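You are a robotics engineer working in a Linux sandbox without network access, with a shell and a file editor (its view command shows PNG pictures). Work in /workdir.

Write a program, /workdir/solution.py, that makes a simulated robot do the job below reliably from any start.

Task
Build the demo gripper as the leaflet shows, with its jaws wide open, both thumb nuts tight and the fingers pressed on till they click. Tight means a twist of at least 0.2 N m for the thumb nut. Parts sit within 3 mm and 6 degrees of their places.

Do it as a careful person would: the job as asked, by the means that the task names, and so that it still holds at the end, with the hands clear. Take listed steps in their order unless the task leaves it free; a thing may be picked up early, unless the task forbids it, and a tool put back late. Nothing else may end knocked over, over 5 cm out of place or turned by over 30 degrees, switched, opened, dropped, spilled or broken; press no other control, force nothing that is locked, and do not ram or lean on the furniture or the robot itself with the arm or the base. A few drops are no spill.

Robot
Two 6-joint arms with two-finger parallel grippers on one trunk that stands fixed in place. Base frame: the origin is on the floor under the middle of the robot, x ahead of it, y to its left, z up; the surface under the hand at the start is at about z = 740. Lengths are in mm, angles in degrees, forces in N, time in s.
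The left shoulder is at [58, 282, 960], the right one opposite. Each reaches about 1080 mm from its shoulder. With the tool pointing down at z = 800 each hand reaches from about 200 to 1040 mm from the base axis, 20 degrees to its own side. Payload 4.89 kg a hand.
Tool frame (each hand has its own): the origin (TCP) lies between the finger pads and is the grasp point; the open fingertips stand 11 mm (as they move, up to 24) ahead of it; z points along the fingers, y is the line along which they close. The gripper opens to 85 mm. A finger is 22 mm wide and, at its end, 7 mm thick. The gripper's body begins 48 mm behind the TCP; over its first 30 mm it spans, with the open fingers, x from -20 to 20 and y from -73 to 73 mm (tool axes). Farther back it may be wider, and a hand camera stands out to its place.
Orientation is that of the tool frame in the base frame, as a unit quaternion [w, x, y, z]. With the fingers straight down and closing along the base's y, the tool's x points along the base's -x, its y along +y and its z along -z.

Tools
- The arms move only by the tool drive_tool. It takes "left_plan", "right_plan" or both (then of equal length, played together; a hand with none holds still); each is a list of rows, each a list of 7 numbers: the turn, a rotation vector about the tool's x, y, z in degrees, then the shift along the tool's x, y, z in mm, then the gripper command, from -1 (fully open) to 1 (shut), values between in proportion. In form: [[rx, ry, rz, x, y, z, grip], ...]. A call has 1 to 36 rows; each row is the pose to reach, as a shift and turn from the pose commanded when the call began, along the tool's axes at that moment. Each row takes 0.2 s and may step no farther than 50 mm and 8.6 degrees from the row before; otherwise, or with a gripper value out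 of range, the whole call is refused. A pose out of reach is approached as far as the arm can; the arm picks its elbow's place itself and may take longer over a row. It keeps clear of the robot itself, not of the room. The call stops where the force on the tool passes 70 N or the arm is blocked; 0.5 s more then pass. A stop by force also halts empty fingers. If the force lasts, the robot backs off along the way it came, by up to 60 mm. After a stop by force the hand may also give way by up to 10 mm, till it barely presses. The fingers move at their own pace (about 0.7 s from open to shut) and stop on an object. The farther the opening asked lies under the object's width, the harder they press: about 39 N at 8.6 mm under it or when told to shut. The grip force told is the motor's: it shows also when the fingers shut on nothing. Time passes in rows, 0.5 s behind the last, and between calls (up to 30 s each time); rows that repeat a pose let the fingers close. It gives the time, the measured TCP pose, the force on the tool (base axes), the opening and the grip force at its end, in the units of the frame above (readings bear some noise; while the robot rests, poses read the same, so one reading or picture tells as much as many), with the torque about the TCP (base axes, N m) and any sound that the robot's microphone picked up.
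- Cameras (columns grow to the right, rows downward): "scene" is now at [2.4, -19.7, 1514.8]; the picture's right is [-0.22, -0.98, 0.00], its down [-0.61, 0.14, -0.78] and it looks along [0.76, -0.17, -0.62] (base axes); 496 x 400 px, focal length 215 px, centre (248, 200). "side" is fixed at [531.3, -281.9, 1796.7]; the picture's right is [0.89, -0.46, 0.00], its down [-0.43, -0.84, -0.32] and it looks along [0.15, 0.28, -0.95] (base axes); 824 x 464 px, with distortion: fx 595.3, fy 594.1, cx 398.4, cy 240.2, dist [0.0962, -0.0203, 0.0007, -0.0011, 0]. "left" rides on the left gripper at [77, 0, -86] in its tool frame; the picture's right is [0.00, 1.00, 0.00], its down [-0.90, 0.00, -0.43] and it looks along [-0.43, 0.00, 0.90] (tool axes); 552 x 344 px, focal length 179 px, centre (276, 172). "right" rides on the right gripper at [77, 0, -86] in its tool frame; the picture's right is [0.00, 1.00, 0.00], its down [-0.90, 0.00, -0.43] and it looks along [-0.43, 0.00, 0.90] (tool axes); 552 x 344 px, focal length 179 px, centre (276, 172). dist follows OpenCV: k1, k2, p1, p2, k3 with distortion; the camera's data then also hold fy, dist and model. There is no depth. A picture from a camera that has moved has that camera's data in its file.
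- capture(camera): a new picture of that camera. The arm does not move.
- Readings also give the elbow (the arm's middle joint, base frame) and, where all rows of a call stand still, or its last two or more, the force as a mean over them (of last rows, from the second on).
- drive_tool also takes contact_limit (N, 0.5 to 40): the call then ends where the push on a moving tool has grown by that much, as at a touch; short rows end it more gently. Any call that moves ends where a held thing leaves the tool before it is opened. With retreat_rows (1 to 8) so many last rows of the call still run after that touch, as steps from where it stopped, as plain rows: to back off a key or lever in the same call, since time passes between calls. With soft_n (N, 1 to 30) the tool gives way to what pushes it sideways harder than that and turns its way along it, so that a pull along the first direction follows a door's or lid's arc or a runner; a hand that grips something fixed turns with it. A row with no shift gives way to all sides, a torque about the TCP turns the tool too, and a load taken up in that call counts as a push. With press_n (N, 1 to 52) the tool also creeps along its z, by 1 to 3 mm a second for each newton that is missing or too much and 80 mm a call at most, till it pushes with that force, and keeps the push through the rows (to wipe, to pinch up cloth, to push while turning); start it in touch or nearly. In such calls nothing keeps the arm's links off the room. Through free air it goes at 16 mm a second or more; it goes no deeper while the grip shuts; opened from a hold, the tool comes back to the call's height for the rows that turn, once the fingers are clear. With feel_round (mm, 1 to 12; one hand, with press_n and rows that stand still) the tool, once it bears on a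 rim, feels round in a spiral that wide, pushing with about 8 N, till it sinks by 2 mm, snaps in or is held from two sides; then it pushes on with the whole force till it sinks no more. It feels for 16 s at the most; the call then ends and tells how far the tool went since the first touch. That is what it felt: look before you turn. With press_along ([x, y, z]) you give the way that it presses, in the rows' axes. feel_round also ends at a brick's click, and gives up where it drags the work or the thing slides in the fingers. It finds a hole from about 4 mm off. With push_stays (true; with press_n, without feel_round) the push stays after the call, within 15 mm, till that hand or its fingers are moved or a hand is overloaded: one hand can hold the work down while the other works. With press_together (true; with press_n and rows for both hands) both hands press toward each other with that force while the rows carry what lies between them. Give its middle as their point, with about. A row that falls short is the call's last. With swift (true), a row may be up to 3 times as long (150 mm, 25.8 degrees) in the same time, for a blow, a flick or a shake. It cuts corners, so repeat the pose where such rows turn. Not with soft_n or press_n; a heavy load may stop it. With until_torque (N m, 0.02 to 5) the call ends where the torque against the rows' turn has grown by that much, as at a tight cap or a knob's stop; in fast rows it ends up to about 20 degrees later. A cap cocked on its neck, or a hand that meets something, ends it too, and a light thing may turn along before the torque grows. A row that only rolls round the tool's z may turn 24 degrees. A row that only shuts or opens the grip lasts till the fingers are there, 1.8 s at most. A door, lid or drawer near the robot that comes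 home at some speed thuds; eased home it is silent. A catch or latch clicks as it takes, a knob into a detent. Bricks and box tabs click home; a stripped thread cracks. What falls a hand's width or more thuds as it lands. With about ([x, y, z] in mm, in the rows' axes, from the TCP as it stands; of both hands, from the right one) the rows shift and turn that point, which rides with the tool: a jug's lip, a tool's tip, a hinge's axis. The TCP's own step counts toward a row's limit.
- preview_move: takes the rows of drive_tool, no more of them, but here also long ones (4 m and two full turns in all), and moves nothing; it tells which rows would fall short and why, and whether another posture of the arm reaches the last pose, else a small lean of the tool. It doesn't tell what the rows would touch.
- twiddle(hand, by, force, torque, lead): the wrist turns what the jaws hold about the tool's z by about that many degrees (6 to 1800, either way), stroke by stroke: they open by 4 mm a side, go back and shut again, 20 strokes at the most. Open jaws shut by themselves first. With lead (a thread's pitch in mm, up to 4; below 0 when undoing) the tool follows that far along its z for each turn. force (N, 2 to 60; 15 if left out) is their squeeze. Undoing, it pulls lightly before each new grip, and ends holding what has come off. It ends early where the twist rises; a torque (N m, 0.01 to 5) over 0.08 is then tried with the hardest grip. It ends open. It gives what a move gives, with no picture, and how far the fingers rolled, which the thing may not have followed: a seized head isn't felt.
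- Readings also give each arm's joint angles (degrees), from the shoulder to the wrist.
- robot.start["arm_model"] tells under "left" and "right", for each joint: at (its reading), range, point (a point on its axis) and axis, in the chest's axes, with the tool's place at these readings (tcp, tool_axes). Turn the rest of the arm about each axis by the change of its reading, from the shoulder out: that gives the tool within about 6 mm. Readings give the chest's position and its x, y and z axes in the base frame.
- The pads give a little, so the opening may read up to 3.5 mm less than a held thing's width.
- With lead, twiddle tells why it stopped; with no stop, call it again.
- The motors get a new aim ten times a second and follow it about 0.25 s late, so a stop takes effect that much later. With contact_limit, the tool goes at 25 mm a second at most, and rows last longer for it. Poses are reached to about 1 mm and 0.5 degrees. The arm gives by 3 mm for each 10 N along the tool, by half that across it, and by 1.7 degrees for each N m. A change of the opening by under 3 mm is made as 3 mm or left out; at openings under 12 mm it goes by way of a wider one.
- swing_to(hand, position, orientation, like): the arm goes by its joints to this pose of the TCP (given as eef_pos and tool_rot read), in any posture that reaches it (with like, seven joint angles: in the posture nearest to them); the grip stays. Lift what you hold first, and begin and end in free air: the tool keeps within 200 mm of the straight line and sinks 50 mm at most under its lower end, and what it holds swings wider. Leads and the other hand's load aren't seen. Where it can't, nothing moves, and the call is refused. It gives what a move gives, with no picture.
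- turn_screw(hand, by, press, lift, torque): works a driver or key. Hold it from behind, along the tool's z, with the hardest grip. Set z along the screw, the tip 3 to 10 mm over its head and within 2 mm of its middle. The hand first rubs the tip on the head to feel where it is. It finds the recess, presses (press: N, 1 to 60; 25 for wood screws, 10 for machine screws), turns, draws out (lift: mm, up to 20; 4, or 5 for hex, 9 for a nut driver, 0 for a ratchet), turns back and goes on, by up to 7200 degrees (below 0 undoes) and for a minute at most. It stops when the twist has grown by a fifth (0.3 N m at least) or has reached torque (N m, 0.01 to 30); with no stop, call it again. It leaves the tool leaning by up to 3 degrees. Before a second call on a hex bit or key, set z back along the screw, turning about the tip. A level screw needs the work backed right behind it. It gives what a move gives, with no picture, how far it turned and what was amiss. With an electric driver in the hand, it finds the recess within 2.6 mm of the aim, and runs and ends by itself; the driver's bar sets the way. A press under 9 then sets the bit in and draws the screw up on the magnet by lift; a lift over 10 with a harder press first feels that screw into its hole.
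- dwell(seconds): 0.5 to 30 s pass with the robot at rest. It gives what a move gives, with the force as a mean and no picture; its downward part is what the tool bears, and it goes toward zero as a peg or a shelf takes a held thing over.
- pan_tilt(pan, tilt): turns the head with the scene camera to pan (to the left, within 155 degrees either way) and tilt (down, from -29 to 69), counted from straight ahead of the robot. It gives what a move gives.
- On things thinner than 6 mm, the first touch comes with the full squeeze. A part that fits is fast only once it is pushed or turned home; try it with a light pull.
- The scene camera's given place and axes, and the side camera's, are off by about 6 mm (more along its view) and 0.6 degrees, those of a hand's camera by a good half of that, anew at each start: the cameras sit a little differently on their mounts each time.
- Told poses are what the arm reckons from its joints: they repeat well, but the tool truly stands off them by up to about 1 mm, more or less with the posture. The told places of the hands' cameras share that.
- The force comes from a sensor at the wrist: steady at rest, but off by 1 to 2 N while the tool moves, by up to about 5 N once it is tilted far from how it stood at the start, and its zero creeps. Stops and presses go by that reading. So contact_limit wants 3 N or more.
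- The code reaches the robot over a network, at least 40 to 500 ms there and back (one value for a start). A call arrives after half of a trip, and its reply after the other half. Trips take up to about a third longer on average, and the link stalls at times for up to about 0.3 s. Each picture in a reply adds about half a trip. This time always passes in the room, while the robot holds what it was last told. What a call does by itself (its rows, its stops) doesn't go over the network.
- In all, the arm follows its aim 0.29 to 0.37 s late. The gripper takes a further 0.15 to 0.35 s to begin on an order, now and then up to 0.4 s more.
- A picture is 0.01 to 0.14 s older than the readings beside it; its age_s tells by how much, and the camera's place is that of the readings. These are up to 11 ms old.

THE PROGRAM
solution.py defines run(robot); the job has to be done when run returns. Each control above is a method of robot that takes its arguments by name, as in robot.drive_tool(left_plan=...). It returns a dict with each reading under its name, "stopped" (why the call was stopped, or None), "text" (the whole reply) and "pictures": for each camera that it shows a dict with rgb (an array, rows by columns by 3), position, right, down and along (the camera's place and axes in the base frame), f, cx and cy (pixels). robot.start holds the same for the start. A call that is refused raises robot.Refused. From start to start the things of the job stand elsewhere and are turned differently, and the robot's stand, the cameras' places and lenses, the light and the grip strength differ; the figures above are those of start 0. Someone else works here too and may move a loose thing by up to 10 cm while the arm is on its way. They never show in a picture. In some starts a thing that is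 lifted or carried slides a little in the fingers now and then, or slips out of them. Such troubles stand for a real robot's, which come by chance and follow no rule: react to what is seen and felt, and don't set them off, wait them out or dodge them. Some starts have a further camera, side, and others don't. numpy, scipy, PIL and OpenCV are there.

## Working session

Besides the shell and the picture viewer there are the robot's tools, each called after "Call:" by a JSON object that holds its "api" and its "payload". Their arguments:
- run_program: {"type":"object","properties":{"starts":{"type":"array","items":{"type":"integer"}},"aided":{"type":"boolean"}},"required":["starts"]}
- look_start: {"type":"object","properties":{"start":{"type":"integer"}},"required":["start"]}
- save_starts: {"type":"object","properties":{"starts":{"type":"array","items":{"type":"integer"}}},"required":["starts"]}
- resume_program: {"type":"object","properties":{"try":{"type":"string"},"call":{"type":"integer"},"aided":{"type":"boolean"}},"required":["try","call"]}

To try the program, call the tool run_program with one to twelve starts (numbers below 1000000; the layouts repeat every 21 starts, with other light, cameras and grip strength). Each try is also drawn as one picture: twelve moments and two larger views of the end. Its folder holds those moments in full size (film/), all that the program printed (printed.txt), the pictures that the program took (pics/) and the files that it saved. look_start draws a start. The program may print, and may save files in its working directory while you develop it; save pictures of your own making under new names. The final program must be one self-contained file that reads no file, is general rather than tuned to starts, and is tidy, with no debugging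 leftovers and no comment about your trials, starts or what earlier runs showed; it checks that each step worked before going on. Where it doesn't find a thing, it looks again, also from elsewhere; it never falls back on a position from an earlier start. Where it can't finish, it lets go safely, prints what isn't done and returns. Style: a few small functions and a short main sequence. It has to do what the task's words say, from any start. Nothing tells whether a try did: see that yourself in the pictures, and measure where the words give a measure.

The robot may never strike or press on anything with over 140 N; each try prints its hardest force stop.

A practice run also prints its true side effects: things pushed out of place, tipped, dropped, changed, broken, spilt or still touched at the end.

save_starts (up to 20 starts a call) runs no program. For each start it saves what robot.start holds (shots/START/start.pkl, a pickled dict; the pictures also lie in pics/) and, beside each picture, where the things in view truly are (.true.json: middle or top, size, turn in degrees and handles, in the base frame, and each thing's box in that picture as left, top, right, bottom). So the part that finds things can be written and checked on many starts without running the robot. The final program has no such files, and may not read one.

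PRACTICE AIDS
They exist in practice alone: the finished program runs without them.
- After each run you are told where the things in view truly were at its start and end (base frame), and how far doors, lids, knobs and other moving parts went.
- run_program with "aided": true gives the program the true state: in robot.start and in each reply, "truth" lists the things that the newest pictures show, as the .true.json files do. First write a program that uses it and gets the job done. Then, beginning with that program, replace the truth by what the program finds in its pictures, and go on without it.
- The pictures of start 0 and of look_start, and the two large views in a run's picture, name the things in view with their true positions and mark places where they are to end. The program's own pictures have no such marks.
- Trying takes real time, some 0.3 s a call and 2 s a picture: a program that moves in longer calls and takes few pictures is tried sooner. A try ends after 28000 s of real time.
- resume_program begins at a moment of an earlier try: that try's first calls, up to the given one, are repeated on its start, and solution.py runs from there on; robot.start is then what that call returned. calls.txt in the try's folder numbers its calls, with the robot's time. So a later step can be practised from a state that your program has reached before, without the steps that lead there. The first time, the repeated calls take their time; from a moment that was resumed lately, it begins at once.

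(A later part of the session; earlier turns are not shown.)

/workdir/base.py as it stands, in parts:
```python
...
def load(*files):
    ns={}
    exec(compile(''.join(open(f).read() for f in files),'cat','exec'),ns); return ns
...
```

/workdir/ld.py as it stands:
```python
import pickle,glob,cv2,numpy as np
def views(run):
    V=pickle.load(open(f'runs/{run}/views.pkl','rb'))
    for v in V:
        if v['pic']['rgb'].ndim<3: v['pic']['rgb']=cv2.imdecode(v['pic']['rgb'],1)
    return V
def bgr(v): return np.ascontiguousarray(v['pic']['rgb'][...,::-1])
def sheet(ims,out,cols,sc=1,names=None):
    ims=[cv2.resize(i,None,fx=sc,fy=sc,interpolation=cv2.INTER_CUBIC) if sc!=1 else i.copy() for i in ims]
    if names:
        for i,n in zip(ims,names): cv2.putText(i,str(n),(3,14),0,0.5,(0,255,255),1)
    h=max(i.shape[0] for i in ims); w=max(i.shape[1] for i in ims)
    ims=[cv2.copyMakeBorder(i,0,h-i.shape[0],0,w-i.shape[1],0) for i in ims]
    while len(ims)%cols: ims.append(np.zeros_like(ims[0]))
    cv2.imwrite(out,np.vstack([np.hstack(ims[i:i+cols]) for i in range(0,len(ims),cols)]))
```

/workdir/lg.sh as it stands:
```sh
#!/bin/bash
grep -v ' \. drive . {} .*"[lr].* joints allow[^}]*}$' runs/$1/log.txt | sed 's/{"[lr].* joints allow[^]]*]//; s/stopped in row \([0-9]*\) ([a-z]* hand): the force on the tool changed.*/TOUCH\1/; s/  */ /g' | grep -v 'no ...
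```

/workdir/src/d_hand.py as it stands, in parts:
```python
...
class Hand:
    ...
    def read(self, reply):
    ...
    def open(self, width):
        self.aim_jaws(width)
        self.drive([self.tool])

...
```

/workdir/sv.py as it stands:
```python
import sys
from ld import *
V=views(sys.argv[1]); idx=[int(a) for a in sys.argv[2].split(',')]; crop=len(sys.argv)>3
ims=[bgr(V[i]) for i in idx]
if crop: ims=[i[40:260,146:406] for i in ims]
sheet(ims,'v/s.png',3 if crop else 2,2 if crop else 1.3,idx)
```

```bash
cd /workdir && grep -n '#22[3-6] ' runs/012_start11/log.txt | cut -c1-260; sed -n '222,228p' runs/012_start11/calls.txt | cut -c1-250; python3 sv.py 012_start11 60,61,65,52,53,54 c; for r in 012_start0 012_start1 012_start8; do echo == $r; ./lg.sh $r | grep 'SETBACK\|twidd\|until_torque' | cut -c1-220; done
```

```text
389: 778.8 #223        . drive l {'press_n': 30} at [686.1, 47.1, 835.9] F [-2.9, 2.8, 28.3] M [-0.21, 0.05, 0.06] w 22.0  {'heard': 'snap'}
390: 778.8 #223       -> True  
391: 782.2 #225     !! SETBACK the left hand fell short of its goal
392: 782.2 #225 empty_hands .
393: 782.2 #225 check_body .
222 776.1 s drive_tool
223 778.8 s drive_tool
224 781.3 s drive_tool
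225 782.2 s drive_tool
226 784.4 s drive_tool
227 784.5 s capture
228 787.5 s drive_tool
== 012_start0
 362.7 #143 . twidd r {'by': 1800.0, 'force': 15, 'torque': 0.3, 'lead': 1.0} at [652.0, -22.8, 839.4] F [-1.0, 1.2, 0.3] M [-0.08, 0.1, -0.01] w 37.1 {'fingers rolled': 1030.0, 'strokes': 7}
 439.0 #149 . twidd r {'by': 1053.6338260139883, 'force': 15, 'torque': 0.3, 'lead': 1.0} at [651.4, -22.4, 835.4] F [-2.0, 0.8, -1.2] M [0.03, 0.02, 0.01] w 37.4 {'fingers rolled': 1030.0, 'strokes': 7}
 457.9 #156 . drive r {'until_torque': 0.3} at [651.7, -22.6, 835.5] F [0.9, 0.4, -0.3] M [-0.04, 0.14, 0.03] w 25.2 
 483.1 #157 . twidd r {'by': 360.0, 'force': 15, 'torque': 0.3, 'lead': 1.0} at [651.8, -22.7, 836.9] F [0.9, 0.4, -1.8] M [-0.07, 0.13, 0.01] w 37.4 the twist at the wrist rose to the torque asked for {'fingers rolled':
 493.6 #164 . drive r {'until_torque': 0.3} at [651.9, -22.8, 835.1] F [0.3, -0.2, -0.3] M [0.04, 0.05, -0.16] w 24.5 stopped in row 3 (right hand): the torque grew by the amount asked; the commanded pose is now the meas
 600.0 #187 . twidd r {'by': 1800.0, 'force': 15, 'torque': 0.3, 'lead': 1.0} at [721.1, -49.2, 841.2] F [1.6, 0.4, -0.9] M [-0.06, 0.24, -0.01] w 38.1 {'fingers rolled': 1030.0, 'strokes': 7}
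 619.3 #194 . drive r {'until_torque': 0.3} at [721.4, -49.0, 837.4] F [1.4, 0.5, -0.7] M [-0.09, 0.22, 0.04] w 24.8 
 698.9 #195 . twidd r {'by': 898.8751943834313, 'force': 15, 'torque': 0.3, 'lead': 1.0} at [721.1, -48.9, 840.8] F [0.4, 0.7, -0.9] M [-0.1, 0.07, 0.01] w 57.7 {'fingers rolled': 707.0, 'strokes': 7}
 716.4 #202 . drive r {'until_torque': 0.3} at [722.0, -49.6, 835.2] F [0.3, -3.3, 0.4] M [-0.08, 0.18, 0.03] w 24.8 
 763.3 #203 . twidd r {'by': 360.0, 'force': 15, 'torque': 0.3, 'lead': 1.0} at [721.1, -49.6, 843.0] F [0.5, 0.5, -1.3] M [-0.05, 0.08, 0.0] w 0.0 the grip shut on nothing {'fingers rolled': 270.0, 'strokes': 3}
 780.3 #210 . drive r {'until_torque': 0.3} at [721.6, -49.4, 834.0] F [1.4, 0.3, -0.2] M [-0.07, 0.17, 0.17] w 25.2 
 793.4 #211 . twidd r {'by': 360.0, 'force': 15, 'torque': 0.3, 'lead': 1.0} at [721.5, -49.5, 834.0] F [-0.1, 0.7, -0.2] M [-0.09, -0.01, 0.01] w 37.4 the twist at the wrist rose to the torque asked for {'fingers rolled
 807.5 #218 . drive r {'until_torque': 0.3} at [722.1, -49.0, 834.1] F [1.3, 0.6, -0.6] M [-0.14, 0.06, -0.04] w 24.5 stopped in row 10 (right hand): the torque grew by the amount asked; the commanded pose is now the mea
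 841.0 #235 !! SETBACK the right hand fell short of its goal
 870.4 #248 !! SETBACK the body is not where it was seen
 916.6 #271 !! SETBACK the left hand fell short of its goal
1321.1 #465 !! SETBACK no finger was found
1625.5 #603 !! SETBACK no finger was found
== 012_start1
 399.9 #155 . twidd r {'by': 1800.0, 'force': 15, 'torque': 0.3, 'lead': 1.0} at [822.0, -126.7, 838.9] F [0.5, -0.6, 1.0] M [0.08, 0.08, -0.01] w 38.1 {'fingers rolled': 1140.0, 'strokes': 7}
 470.1 #162 . twidd r {'by': 960.1637508723707, 'force': 15, 'torque': 0.3, 'lead': 1.0} at [821.9, -127.5, 836.1] F [0.0, -0.9, 0.0] M [0.12, 0.02, -0.02] w 38.1 {'fingers rolled': 960.0, 'strokes': 6}
 492.7 #170 . drive r {'until_torque': 0.3} at [822.2, -126.7, 834.3] F [4.7, -0.1, 0.3] M [0.12, 0.16, 0.02] w 25.3 
 509.3 #171 . twidd r {'by': 360.0, 'force': 15, 'torque': 0.3, 'lead': 1.0} at [822.0, -127.0, 835.7] F [0.0, -1.4, -0.3] M [0.2, -0.03, 0.0] w 37.6 the twist at the wrist rose to the torque asked for {'fingers rolled':
 526.1 #178 . drive r {'until_torque': 0.3} at [820.7, -126.9, 833.9] F [-2.7, -2.8, 6.6] M [0.25, 0.01, -0.05] w 24.4 stopped in row 19 (right hand): the torque grew by the amount asked; the commanded pose is now the me
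 628.8 #201 . twidd r {'by': 1800.0, 'force': 15, 'torque': 0.3, 'lead': 1.0} at [834.9, -54.7, 838.2] F [0.5, -0.6, 0.0] M [0.08, 0.06, 0.0] w 57.6 {'fingers rolled': 950.0, 'strokes': 6}
 711.7 #208 . twidd r {'by': 1142.0434827403096, 'force': 15, 'torque': 0.3, 'lead': 1.0} at [834.8, -54.6, 834.8] F [0.5, -0.9, 0.6] M [0.13, 0.09, -0.03] w 37.6 {'fingers rolled': 1130.0, 'strokes': 7}
 733.9 #216 . drive r {'until_torque': 0.3} at [834.8, -54.4, 834.1] F [0.1, -0.9, 0.5] M [0.11, 0.0, 0.04] w 25.3 
 750.5 #217 . twidd r {'by': 360.0, 'force': 15, 'torque': 0.3, 'lead': 1.0} at [834.8, -54.4, 835.4] F [0.4, 1.6, 0.1] M [0.11, 0.02, 0.01] w 37.2 the twist at the wrist rose to the torque asked for {'fingers rolled': 7
 765.7 #224 . drive r {'until_torque': 0.3} at [834.9, -54.2, 833.5] F [1.5, -1.2, 0.4] M [0.29, 0.04, -0.24] w 24.4 stopped in row 6 (right hand): the torque grew by the amount asked; the commanded pose is now the measu
 801.5 #241 !! SETBACK the right hand fell short of its goal
 892.3 #285 !! SETBACK the body is not where it was seen
 897.0 #286 !! SETBACK the right hand fell short of its goal
 957.7 #316 !! SETBACK the body is not where it was seen
1019.9 #346 !! SETBACK the body is not where it was seen
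== 012_start8
 368.6 #144 . twidd l {'by': 1800.0, 'force': 15, 'torque': 0.3, 'lead': 1.0} at [801.8, 86.1, 839.6] F [-0.7, -0.3, 0.9] M [0.03, -0.1, 0.02] w 37.7 {'fingers rolled': 1090.0, 'strokes': 7}
 448.0 #151 . twidd l {'by': 1185.7162896288537, 'force': 15, 'torque': 0.3, 'lead': 1.0} at [801.6, 86.2, 836.6] F [-0.4, 0.0, 0.6] M [0.0, -0.06, 0.03] w 37.7 {'fingers rolled': 1090.0, 'strokes': 7}
 470.2 #159 . drive l {'until_torque': 0.3} at [802.1, 86.2, 835.3] F [0.1, -0.4, 1.6] M [0.07, 0.0, -0.04] w 24.4 stopped in row 20 (left hand): the torque grew by the amount asked; the commanded pose is now the measure
 483.9 #165 !! SETBACK the left hand fell short of its goal
 614.0 #202 . twidd l {'by': 1800.0, 'force': 15, 'torque': 0.3, 'lead': 1.0} at [875.3, 93.9, 839.8] F [-0.9, 0.1, 0.4] M [-0.03, -0.14, 0.03] w 37.7 {'fingers rolled': 1090.0, 'strokes': 7}
 704.0 #209 . twidd l {'by': 1096.071053424098, 'force': 15, 'torque': 0.3, 'lead': 1.0} at [872.8, 90.4, 838.7] F [-0.3, -0.7, 0.0] M [0.08, -0.04, 0.03] w 85.3 {'fingers rolled': 1090.0, 'strokes': 7}
 727.5 #217 . drive l {'until_torque': 0.3} at [873.9, 90.4, 835.1] F [-0.3, 0.0, 0.9] M [0.0, -0.04, -0.02] w 24.4 stopped in row 25 (left hand): the torque grew by the amount asked; the commanded pose is now the measur
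 799.4 #250 !! SETBACK the left hand fell short of its goal
 861.9 #278 !! SETBACK the body is not where it was seen
 899.5 #296 !! SETBACK the body is not where it was seen
 963.6 #326 !! SETBACK the body is not where it was seen
1000.6 #344 !! SETBACK the body is not where it was seen
```

View /workdir/v/s.png

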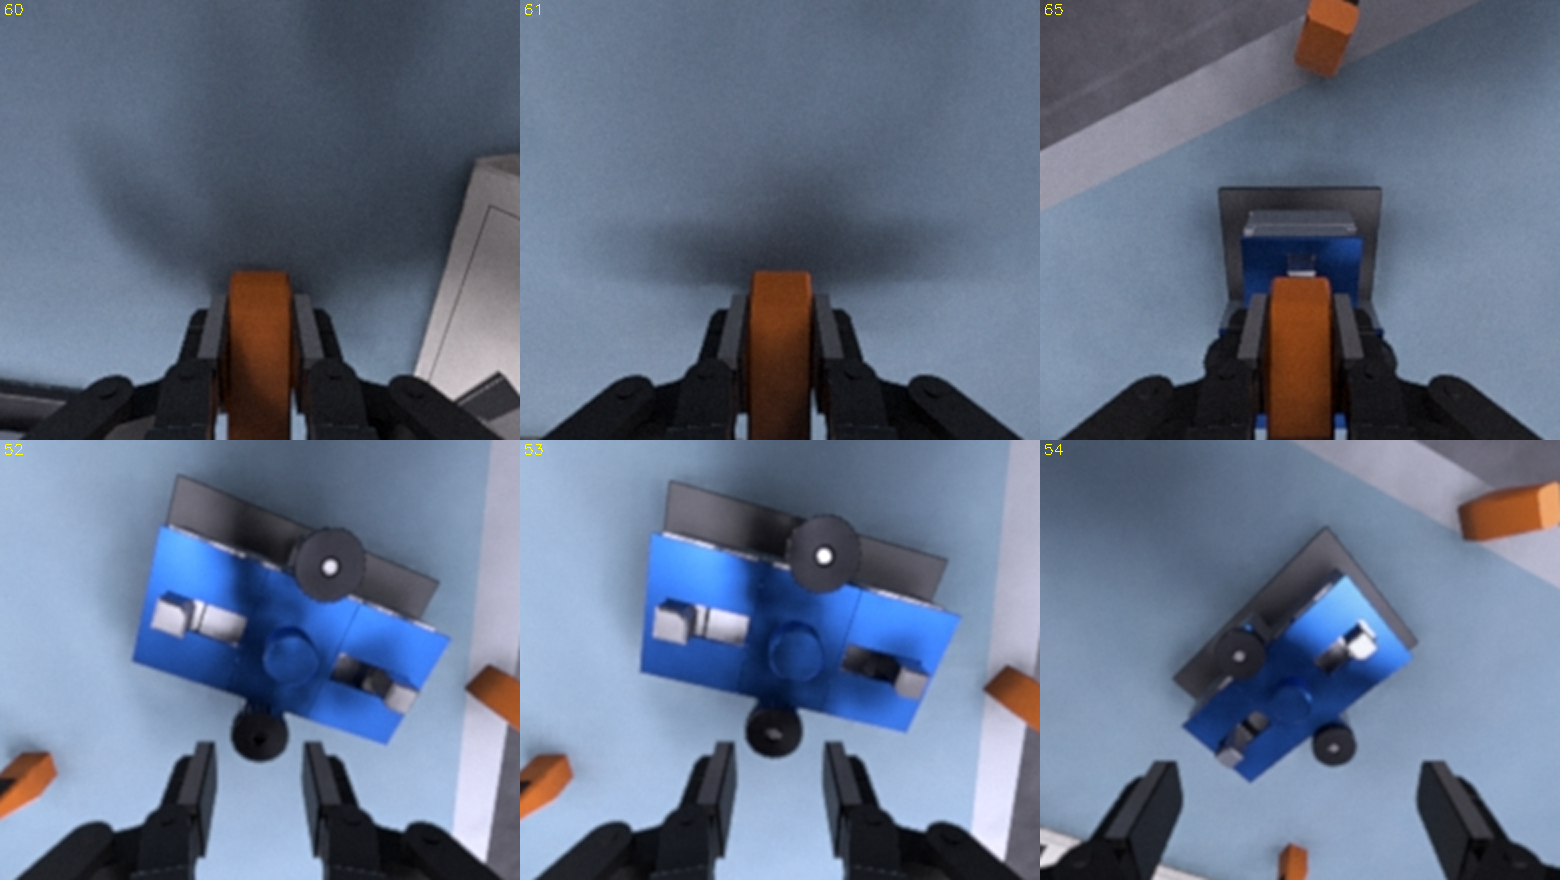

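```bash
cd /workdir && for r in runs/010* runs/011* runs/012*; do echo == $r $(grep -c INHAND $r/log.txt); grep -A2 INHAND $r/log.txt | grep -v refit_load | python3 -c "
import sys,re
L=sys.stdin.read().split('\n')
for i,l in enumerate(L):
    m=re.search(r'INHAND \[(.*?)\]',l)
    if m:
        v=[float(x) for x in m.group(1).split()]
        nx=L[i+1].split('->')[-1] if i+1<len(L) else ''
        if max(map(abs,v))>1.6 or re.search(r' t([3-9]|\d\d)',l): print(l.split('TRUE')[0].split('look')[1][:60], l.split('TRUE')[1][-110:], '|', nx[:60])
"; done 2>&1 | cut -c1-260 | head -70
```

```text
grep: runs/010_start21/log.txt: No such file or directory
== runs/010_start21
grep: runs/010_start21/log.txt: No such file or directory
grep: runs/010_start22/log.txt: No such file or directory
== runs/010_start22
grep: runs/010_start22/log.txt: No such file or directory
grep: runs/010_start23/log.txt: No such file or directory
== runs/010_start23
grep: runs/010_start23/log.txt: No such file or directory
grep: runs/010_start24/log.txt: No such file or directory
== runs/010_start24
grep: runs/010_start24/log.txt: No such file or directory
grep: runs/010_start25/log.txt: No such file or directory
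== runs/010_start25
grep: runs/010_start25/log.txt: No such file or directory
grep: runs/010_start26/log.txt: No such file or directory
== runs/010_start26
grep: runs/010_start26/log.txt: No such file or directory
grep: runs/010_start27/log.txt: No such file or directory
== runs/010_start27
grep: runs/010_start27/log.txt: No such file or directory
grep: runs/010_start28/log.txt: No such file or directory
== runs/010_start28
grep: runs/010_start28/log.txt: No such file or directory
grep: runs/010_start29/log.txt: No such file or directory
== runs/010_start29
grep: runs/010_start29/log.txt: No such file or directory
grep: runs/010_start30/log.txt: No such file or directory
== runs/010_start30
grep: runs/010_start30/log.txt: No such file or directory
grep: runs/010_start31/log.txt: No such file or directory
== runs/010_start31
grep: runs/010_start31/log.txt: No such file or directory
grep: runs/010_start32/log.txt: No such file or directory
== runs/010_start32
grep: runs/010_start32/log.txt: No such file or directory
== runs/011_start11 0
== runs/012_start0 12
== runs/012_start1 15
 view94 r [645.1 2.7 783.1] r[121.3 132.3   1. ]   finger [646.0, 4.0, 779.0] y95.0 t1 finger [898.0, -111.0, 836.0] y163.0 t0 INHAND [-0.4  0.8  1.7] |   [-0.1 -0.1 0.7] r[0.2 0.4 0.6] q0.67 
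== runs/012_start11 17
 view61 l [813.7 180.0 785.8] r[ -1.4 164.4   0.5]   finger [597.0, 97.0, 771.0] y137.0 t0 finger [818.0, 179.0, 783.0] y1.0 t1 INHAND [ 1.9 -0.7 -0.4] |   [-4.0 -0.2 1.8] r[ 0.1  9.9 -1.1] q0.64 
 view71 l [598.9 96.9 784.4] r[167.7 -64.2   0. ]   finger [598.0, 97.0, 791.0] y138.0 t1 finger [705.0, 39.0, 836.0] y-23.0 t0 INHAND [-0.3  0.7 -7.9] |   [-0.8 0.3 4.0] r[ 0.1 -3.8 -2. ] q0.37 
 view77 l [599.2 95.1 783.8] r[167.4 -65.    0.5]   finger [599.0, 94.0, 791.0] y138.0 t1 finger [582.0, 109.0, 791.0] y138.0 t2 INHAND [ 1.2  0.8 -8.6] |   [0.0 -0.1 6.8] r[-0.2 -5.5  0.5] q0.43 
 view82 l [683.3 47.7 871.6] r[ 38.1 175.7   0.1]   finger [684.0, 47.0, 867.0] y-24.0 t1 finger [306.0, 31.0, 12.0] y20.0 t85 INHAND [ 0.8 -0.4  1.7] |   [-1.3 0.2 0.3] r[0.  0.  0.6] q0.48 
 view83 l [599.2 94.6 786.1] r[168.2 -64.    0.1]   finger [599.0, 94.0, 793.0] y138.0 t0 finger [306.0, 31.0, 12.0] y20.0 t85 INHAND [ 0.5  0.4 -9.8] |   [-1.6 -0.1 4.3] r[-0.  -4.2  1.4] q0.33 
 view103 l [682.4 48.1 871.6] r[ -36.9 -175.9   -0.3]   finger [684.0, 47.0, 869.0] y-24.0 t0 finger [306.0, 31.0, 12.0] y20.0 t85 INHAND [ 0.7 -0.5 -0.4] |   [0.1 0.2 1.5] r[-0.  -0.7  0.3] q0.48 
 view104 l [599.2 93.9 784.5] r[168.  -63.2   1.6]   finger [597.0, 94.0, 788.0] y139.0 t1 finger [306.0, 31.0, 12.0] y20.0 t85 INHAND [-0.4  1.2 -5.1] |   [-1.6 0.2 7.8] r[ 0.1  4.  -0.1] q0.49 
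== runs/012_start8 20
 view29 l [843.9 41.2 878.3] r[179.5   9.7   1.1]   rack [848.0, 67.0, 852.0] y96.0 t3 rack [712.0, 185.0, 759.0] y10.0 t0 INHAND [-0.4 -0.1  0.7] |   [0.2 2.0 -1.4] r[ 4.  -0.1 -0.7] q0.69 
 view39 l [837.1 90.6 868.4] r[-120.3 -133.6   -0.4]   cover [837.0, 91.0, 843.0] y-86.0 t0 INHAND [ 0.  -0.1  4.2] |   [0.2 -0.0 -3.8] r[ 0.1  0.5 -2.5] q0.78 
```

```bash
cd /workdir && grep -B7 -A3 '#165 .*SETBACK' runs/012_start8/log.txt | cut -c1-420; echo; grep -B6 -A1 '#286 .*SETBACK' runs/012_start1/log.txt | cut -c1-420; echo; for r in 012_start0 012_start1 012_start8 012_start11; do echo == $r; grep -c 'joints allow' runs/$r/log.txt; ./lg.sh $r | grep 'Move(' | sed 's/.*Move(//; s/r\[[^]]*\]//g; s/G\[[^]]*\]//' | cut -c1-130 | head -14; done
```

```text
 477.0 #163       refit_body . view49
 477.0 #163         -> True <body [838.6 89.9 740.0] r[ 0.   0.  95.7] q0.58> 
 477.0 #163       -> (., (<finger [841.2 -57.6 740.0] r[ -0.   -0.  -94.7] q0.57>, <nut [949.0 52.2 740.0] r[0. 0. 0.] q0.69>))  
 477.0 #163     -> <nut [949.0 52.2 740.0] r[0. 0. 0.] q0.69>  
 477.0 #163   next_move
 477.0 #163     -> Move(left <nut [949.0 52.2 740.0] r[0. 0. 0.] q0.69> w25 lean 15/15 twist 163/-6 G[-4.7 2.7 30.2] r[168.8 -45.2  22.2] -> [800.0 240.0 740.0] r[  -0.   -0. -160.] False)  
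 477.0 #163   pick . Move(left <nut [949.0 52.2 740.0] r[0. 0. 0.] q0.69> w25 lean 15/15 twist 163/-6 G[-4.7 2.7 30.2] r[168.8 -45.2  22.2] -> [800.0 240.0 740.0] r[  -0.   -0. -160.] False)
 483.9 #165     !! SETBACK the left hand fell short of its goal
 483.9 #165 empty_hands .
 483.9 #165 check_body .
 488.0 #167   look view50 l [839.6 89.7 895.8] r[ 21.3 178.7   0.5] 

 892.3 #285       ->  [0.6 -0.2 0.7] r[-0.2  0.3  0.8] q0.65 
 892.3 #285     refit_body . view84
 892.3 #285       -> False <body [828.3 -91.0 740.0] r[  0.    0.  168.5] q0.17> 
 892.3 #285     !! SETBACK the body is not where it was seen
 892.3 #285 empty_hands .
 892.3 #285   set_down . right [639.5 4.8 740.0] r[ 0.   0.  94.7]
 897.0 #286     !! SETBACK the right hand fell short of its goal
 897.0 #286 empty_hands .

== 012_start0
0
right <bush [932.9 -60.8 740.0]  q0.72> w12 lean 15/15 twist 1/5   -> [760.0 -160.0 740.0]  False) 
right <bush [762.0 -159.9 740.0]  q0.61> w12 lean 0/0 twist 5/3   -> [686.4 -35.9 787.0]  True) 
left <pinion [656.6 255.6 740.0]  q0.66> w27.3 lean 0/0 twist 9/-9   -> [686.5 -36.0 789.0]  True) 
right <rack [845.9 -12.8 740.0]  q0.81> w12 lean 0/0 twist 137/-38   -> [670.4 -81.7 785.0]  True) 
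left <rack [673.7 135.9 740.0]  q0.74> w12 lean 0/0 twist -28/2   -> [703.7 10.6 785.0]  True) 
left <cover [803.3 221.1 740.0]  q0.91> w22 lean 0/0 twist 16/-84   -> [687.2 -35.7 800.0]  True) 
right <nut [880.1 -184.0 740.0]  q0.85> w25 lean 0/0 twist -7/1   -> [652.5 -22.7 805.0]  True) 
right <nut [755.7 -339.8 740.0]  q0.65> w25 lean 0/0 twist 4/5   -> [721.2 -48.4 805.0]  True) 
right <finger [828.7 -120.5 740.0]  q0.47> w22 lean 0/0 twist -30/-129   -> [668.8 -81.3 805.5]  True) 
left <finger [877.1 49.2 740.0]  q0.46> w22 lean 0/0 twist -21/-81   -> [669.2 -81.8 805.5]  True) 
left <finger [877.2 48.9 740.0]  q0.45> w22 lean 0/0 twist -19/85   -> [706.7 -13.5 805.5]  True) 
== 012_start1
0
right <body [866.4 -62.7 740.0]  q0.60> w58 lean 7/7 twist -28/-27   -> [826.4 -92.7 740.0]  False) 
right <body [863.8 -62.9 740.0]  q0.60> w58 lean 7/7 twist -28/-27   -> [826.4 -92.7 740.0]  False)
right <bush [724.7 -35.4 740.0]  q0.77> w12 lean 0/0 twist -20/6   -> [829.8 -91.2 787.0]  True) 
right <pinion [718.3 184.4 740.0]  q0.77> w27.3 lean 0/0 twist -15/20   -> [828.9 -90.7 789.0]  True) 
right <rack [705.5 -166.0 740.0]  q0.66> w12 lean 0/0 twist 15/67   -> [877.7 -99.4 785.0]  True) 
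left <rack [818.0 69.8 740.0]  q0.63> w12 lean 0/0 twist 44/15   -> [781.6 -82.1 785.0]  True) 
left <cover [985.0 265.2 740.0]  q0.80> w22 lean 15/15 twist -24/-5   -> [720.0 100.0 740.0]  False) 
right <cover [720.3 97.5 740.0]  q0.87> w22 lean 0/0 twist -49/-25   -> [830.2 -90.5 800.0]  True) 
right <nut [694.8 -258.7 740.0]  q0.68> w25 lean 0/0 twist -2/23   -> [821.8 -127.2 805.0]  True) 
right <nut [817.4 -199.9 740.0]  q0.74> w25 lean 0/0 twist 24/17   -> [835.2 -54.8 805.0]  True) 
right <finger [892.1 -240.2 740.0]  q0.69> w22 lean 0/0 twist -94/-24   -> [875.6 -100.7 805.5]  True) 
right <finger [641.1 6.0 740.0]  q0.50> w22 lean 0/0 twist -113/-24   -> [876.5 -100.8 805.5]  True) 
right <body [848.6 -92.3 740.0]  q0.35> w58 lean 15/15 twist -32/-32   -> [828.6 -92.3 740.0]  False) 
right <body [848.5 -92.1 740.0]  q0.35> w58 lean 15/15 twist -32/-32   -> [828.6 -92.3 740.0]  False)
== 012_start8
0
left <bush [934.1 185.0 740.0]  q0.62> w12 lean 8/8 twist 7/4   -> [800.0 240.0 740.0]  False) 
left <bush [799.6 240.6 740.0]  q0.62> w12 lean 0/0 twist 3/5   -> [838.5 89.9 787.0]  True) 
left <pinion [747.0 330.9 740.0]  q0.74> w27.3 lean 0/0 twist -12/5   -> [837.9 90.5 789.0]  True) 
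left <rack [695.0 315.8 740.0]  q0.67> w12 lean 0/0 twist 3/-157   -> [843.6 40.3 785.0]  True) 
left <rack [686.6 187.2 740.0]  q0.76> w12 lean 0/0 twist 109/17   -> [833.5 138.5 785.0]  True) 
left <cover [902.7 337.5 740.0]  q0.83> w22 lean 0/0 twist -7/-70   -> [838.1 89.9 800.0]  True) 
right <nut [904.9 -151.4 740.0]  q0.81> w25 lean 0/0 twist 6/-5   -> [801.6 86.1 805.0]  True) 
left <nut [949.0 52.2 740.0]  q0.69> w25 lean 15/15 twist 163/-6   -> [800.0 240.0 740.0]  False) 
left <nut [949.1 52.1 740.0]  q0.73> w25 lean 15/15 twist -33/-2   -> [800.0 240.0 740.0]  False) 
left <nut [801.2 240.1 740.0]  q0.75> w25 lean 0/0 twist 4/4   -> [875.6 94.0 805.0]  True) 
right <finger [883.0 -225.0 740.0]  q0.72> w22 lean 0/0 twist -71/7   -> [738.6 -120.5 740.0]  False) 
left <finger [739.1 -119.6 740.0]  q0.70> w22 lean 0/0 twist 47/117   -> [845.4 35.9 805.5]  True) 
right <finger [840.9 -56.5 740.0]  q0.49> w22 lean 0/0 twist 69/4   -> [741.4 -79.5 740.0]  False) 
left <finger [742.4 -78.9 740.0]  q0.38> w22 lean 0/0 twist 46/-63   -> [844.9 38.2 805.5]  True) 
== 012_start11
1
left <bush [732.9 352.3 740.0]  q0.62> w12 lean 0/0 twist -6/6   -> [725.4 32.5 787.0]  True) 
left <pinion [802.5 221.3 740.0]  q0.66> w27.3 lean 0/0 twist 9/36   -> [725.1 32.0 789.0]  True) 
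left <rack [651.9 303.4 740.0]  q0.58> w12 lean 0/0 twist 9/-98   -> [768.7 6.3 785.0]  True) 
left <rack [628.3 174.8 740.0]  q0.58> w12 lean 0/0 twist -2/-9   -> [682.7 56.6 785.0]  True) 
left <cover [844.0 363.3 740.0]  q0.79> w22 lean 0/0 twist -66/-9   -> [725.2 32.6 800.0]  True) 
left <nut [783.4 160.0 740.0]  q0.68> w25 lean 0/0 twist -5/39   -> [707.0 -0.6 805.0]  True) 
right <nut [691.6 -197.8 740.0]  q0.68> w25 lean 0/0 twist 7/5   -> [743.4 65.2 805.0]  True) 
left <finger [912.5 109.7 740.0]  q0.64> w22 lean 15/15 twist -91/9   -> [818.5 180.0 740.0]  False) 
left <finger [822.9 180.4 740.0]  q0.62> w22 lean 0/0 twist 8/-3   -> [684.1 48.1 805.5]  True) 
left <finger [598.6 96.1 740.0]  q0.43> w22 lean 0/0 twist 158/-3   -> [686.2 47.4 805.5]  True) 
left <finger [599.5 94.7 740.0]  q0.42> w22 lean 0/0 twist 158/-4   -> [686.6 47.4 805.5]  True) 
left <finger [600.3 92.8 740.0]  q0.37> w22 lean 0/0 twist 159/-3   -> [684.3 47.7 805.5]  True) 
left <finger [599.4 93.5 740.0]  q0.39> w22 lean 0/0 twist 159/-3   -> [684.1 47.9 805.5]  True) 
```

```bash
cd /workdir && ./lg.sh 012_start1 | grep -A22 'install . bush' | head -40 | cut -c1-230; python3 - <<'E'
import pickle
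s=pickle.load(open('shots/0/start.pkl','rb'))
for j in s['arm_model']['left']['joints'] if 'joints' in s['arm_model']['left'] else s['arm_model']['left']: print(j)
E
```

```text
 71.9 #28 install . bush
 71.9 #28 locate . bush
 77.1 #30 look view12 l [724.2 -38.6 860.4] r[ -38.7 -175.5 0.1] 
 77.1 #30 -> True <body [866.4 -62.7 740.0] r[ 0. 0. 168.9] q0.60> 
 77.1 #30 -> (., (<finger [640.6 6.3 740.0] r[ 0. 0. 92.7] q0.59>, <bush [725.9 -34.7 740.0] r[0. 0. 0.] q0.68>, <rack [706.7 -166.6 740.0] r[ 0. 0. 114.4] q0.72>, <rack [819.0 70.3 740.0] r[ 0. 0. 28.1] q0.72>, <pinion [718.1 184
 77.1 #30 -> <bush [725.9 -34.7 740.0] r[0. 0. 0.] q0.68> 
 77.1 #30 -> Move(right <body [866.4 -62.7 740.0] r[ 0. 0. 168.9] q0.60> w58 lean 7/7 twist -28/-27 G[29.2 0.0 45.3] r[-179.6 -0. 11.8] -> [826.4 -92.7 740.0] r[ 0. 0. 168.9] False) 
 90.4 #33 look view13 r [830.0 -55.7 836.1] r[ 16.2 172. -1.5] 
 90.4 #33 prefit [2.6 0.7 0.0] r[0. 0. 0.] 0.65
 94.6 #35 . drive r {'contact_limit': 8} at [834.6, -56.9, 783.9] F [0.1, -0.4, 0.9] M [0.07, 0.03, 0.0] w 72.4 
 96.8 #36 slide_body . Move(right <body [863.8 -62.9 740.0] r[ 0. 0. 168.9] q0.60> w58 lean 7/7 twist -28/-27 G[29.2 0.0 45.3] r[-179.6 -0. 11.8] -> [826.4 -92.7 740.0] r[ 0. 0. 168.9] False)
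 102.5 #39 check_body .
 105.7 #41 look view14 r [826.7 -92.2 894.3] r[ 21.7 -178.3 0. ] 
 105.7 #41 -> True <body [828.9 -90.9 740.0] r[ 0. 0. 169.3] q0.67> 
 105.7 #41 -> (., (<finger [892.9 -240.9 740.0] r[ 0. 0. 89.4] q0.58>, <rack [705.3 -166.5 740.0] r[ 0. 0. 114.5] q0.74>, <rack [816.8 69.7 740.0] r[ 0. 0. 28.] q0.69>, <pinion [716.4 184.3 740.0] r[0. 0. 4.9] q0.79>, <nut [817.5 
 105.7 #41 locate . bush
 110.3 #43 look view15 r [726.4 -35.4 859.8] r[ 31.6 -177.2 0.1] 
 110.3 #43 -> True <body [829.8 -91.2 740.0] r[ 0. 0. 169.5] q0.67> 
 110.3 #43 -> (., (<finger [639.3 5.6 740.0] r[ 0. 0. 94.2] q0.57>, <bush [724.7 -35.4 740.0] r[0. 0. 0.] q0.77>, <rack [705.4 -167.1 740.0] r[ 0. 0. 114.5] q0.79>, <nut [695.0 -260.0 740.0] r[0. 0. 0.] q0.70>, <rack [817.8 70.2 7
 110.3 #43 -> <bush [724.7 -35.4 740.0] r[0. 0. 0.] q0.77> 
 110.3 #43 -> Move(right <bush [724.7 -35.4 740.0] r[0. 0. 0.] q0.77> w12 lean 0/0 twist -20/6 G[-0.0 0.0 27.4] r[ 0. 180. 0.] -> [829.8 -91.2 787.0] r[ 0. 0. 19.5] True) 
 117.0 #45 look view16 r [724.7 -34.3 812.2] r[ 0.3 -179.9 0.2] 
 117.0 #45 prefit [-0.7 0.3 0.0] r[0. 0. 0.] 0.67
at
range
point
axis
slides
tcp
tool_axes
```

```bash
cd /workdir && python3 - <<'E'
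import pickle
s=pickle.load(open('shots/0/start.pkl','rb'))
print(s['arm_model']['left']['range'], s['arm_model']['left']['at'])
E
cat base.py p1.py; cat runs/012_start11/*.txt | grep -i -m10 'torque\|turn' | cut -c1-200; ls runs/012_start11
```

```text
[[-170.0, 170.0], [-95.0, 112.0], [0.0, 0.0], [2.0, 164.0], [-66.0, 273.0], [-170.0, 170.0], [-175.0, 175.0]] [0.85, 11.18, 0.0, 91.94, 103.15, 89.89, 0.94]
import runpy,pickle,cv2,numpy as np,types,sys
from ld import *
def load(*files):
    ns={}
    exec(compile(''.join(open(f).read() for f in files),'cat','exec'),ns); return ns
class FH:
    def __init__(s,d,mount=None): s.mount=d['mount'] if mount is None else mount; s.width=d['width']; s.side=d['side']; s.bias=d.get('bias',np.zeros(3))
np.set_printoptions(precision=2,suppress=True,linewidth=200)
from base import *
import time,json,sys
globals().update(load('src/a_geo.py','src/b_vis.py','src/c_find.py','src/d_hand.py','src/e_bench.py'))
NAMES = {'gripper body':BODY,'flanged bush':BUSH,'pinion gear':PINION,'jaw rack':RACK,'gripper cover':COVER,'thumb nut':NUT,'gripper finger':FINGER}
class R: pass
def setup(s):
    R.start=pickle.load(open(f'shots/{s}/start.pkl','rb')); hands=[Hand(R,x) for x in('left','right')]
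    th={}
    for f in glob.glob(f'shots/{s}/pics/*.true.json')+glob.glob(f'shots/{s+21}/pics/*.true.json'):
        for t in json.load(open(f))['things']:
            if t['name'] in NAMES: th[(t['name'],tuple(t['centre']))]=t
    b=Bench()
    for t in th.values():
        k=NAMES[t['name']]; T=pose((*t['centre'][:2],TABLE),t['yaw'])@shift(*{'rack':(-25,7),'finger':(-1.5,0)}.get(k.name,(0,0)))
        if any(apart(T,o.pose)<5 for o in b.things): continue
        if k is BODY: b.body=Thing(k,T)
        else: b.loose.append(Thing(k,T))
    b.mat=np.array([(590,-520),(1050,-520),(1050,520),(590,520)],np.float32)
    return b,hands
SEATS=[(BUSH,shift(z=47)),(PINION,shift(z=49)),(RACK,pose((-49,0,45))),(RACK,pose((49,0,45),180)),(COVER,shift(z=60)),(NUT,shift(0,37.1,65)),(NUT,shift(0,-37.1,65)),(FINGER,pose((-49,0,65.5))),(FINGER,pose((49,0,65.5),180))]
def D(m): 
    a=m.part.pose@m.grasp; c=m.target@m.grasp
    return f"{m.hand.side[0]}{180-tilt_of(a):.0f}/{180-tilt_of(c):.0f}"
def job(b,hands,k,S,p):
    out=[]
    for i in range(8):
        m=next_move(b,hands,p,S)
        if not m: out.append(k.name+' NONE'); break
        if m.final: out.append(m.hand.side[0]); break
        out.append(f"{m.part.kind.name}:{D(m)}:{apart(m.part.pose,m.target):.0f}"); m.part.pose=m.target
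        if m.part.kind.turn_between(m.target,m.part.kind.perch)<1: m.part.pose=pose((*m.target[:2,3],TABLE),yaw_of(m.target))
    b.loose.remove(p); return out
if __name__=='__main__':
  for s in range(21):
    b,hands=setup(s); t0=time.time(); out=[]
    for k,S in SEATS:
        out+=job(b,hands,k,S,b.of(k)[-1]) if b.of(k) else ['-']
        b.built.append(Thing(k,S)); b.body.shape=b.assembly()
    print(s,' '.join(out),round(time.time()-t0,1),flush=True)
 313.1 #123    . twidd l {'by': 1800.0, 'force': 15, 'torque': 0.3, 'lead': 1.0} at [707.3, -0.3, 839.9] F [-0.8, 0.4, -0.7] M [-0.16, -0.04, 0.02] w 37.7  {'fingers rolled': 980.0, 'strokes': 6}
 387.3 #129    . twidd l {'by': 1447.871469551642, 'force': 15, 'torque': 0.3, 'lead': 1.0} at [706.4, -0.7, 837.6] F [0.2, 0.9, -0.8] M [-0.14, 0.07, 0.04] w 38.0  {'fingers rolled': 980.0, 'strokes'
 405.3 #136    . drive l {'until_torque': 0.3} at [707.3, -0.2, 836.4] F [-3.6, 1.3, 0.5] M [-0.22, 0.04, 0.06] w 25.2  
 478.6 #137    . twidd l {'by': 463.5093951331737, 'force': 15, 'torque': 0.3, 'lead': 1.0} at [707.0, -0.6, 837.1] F [-0.3, -0.5, -0.7] M [-0.18, 0.03, 0.0] w 37.1  {'fingers rolled': 396.0, 'strokes
 491.7 #144    . drive l {'until_torque': 0.3} at [706.9, 0.7, 836.1] F [1.0, 0.7, 0.2] M [-0.09, 0.1, -0.02] w 24.4 stopped in row 4 (left hand): the torque grew by the amount asked; the commanded po
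 595.6 #168    . twidd r {'by': 1800.0, 'force': 15, 'torque': 0.3, 'lead': 1.0} at [742.6, 64.1, 840.2] F [0.7, 0.0, 0.3] M [-0.02, 0.12, 0.0] w 58.0  {'fingers rolled': 930.0, 'strokes': 6}
 677.0 #175    . twidd r {'by': 948.2444115462977, 'force': 15, 'torque': 0.3, 'lead': 1.0} at [745.1, 66.0, 838.0] F [0.9, 0.1, -0.1] M [-0.04, 0.14, 0.0] w 85.3  {'fingers rolled': 930.0, 'strokes':
 715.2 #193    . drive r {'until_torque': 0.3} at [715.3, -5.3, 835.7] F [0.9, -0.1, 0.2] M [-0.05, 0.08, -0.04] w 24.4 stopped in row 4 (right hand): the torque grew by the amount asked; the commande
 826.2 #243           ight_elbow: [61.1, -412.2, 1384.8] | left joints allow a turn about the tool's z of: [170.0, -170.0] | the left tool went since the first touch: [-7.2, 4.9, -0.1] | chest positio
calls.txt
film
film.png
log.txt
pics
printed.txt
solution.py
views.pkl
```

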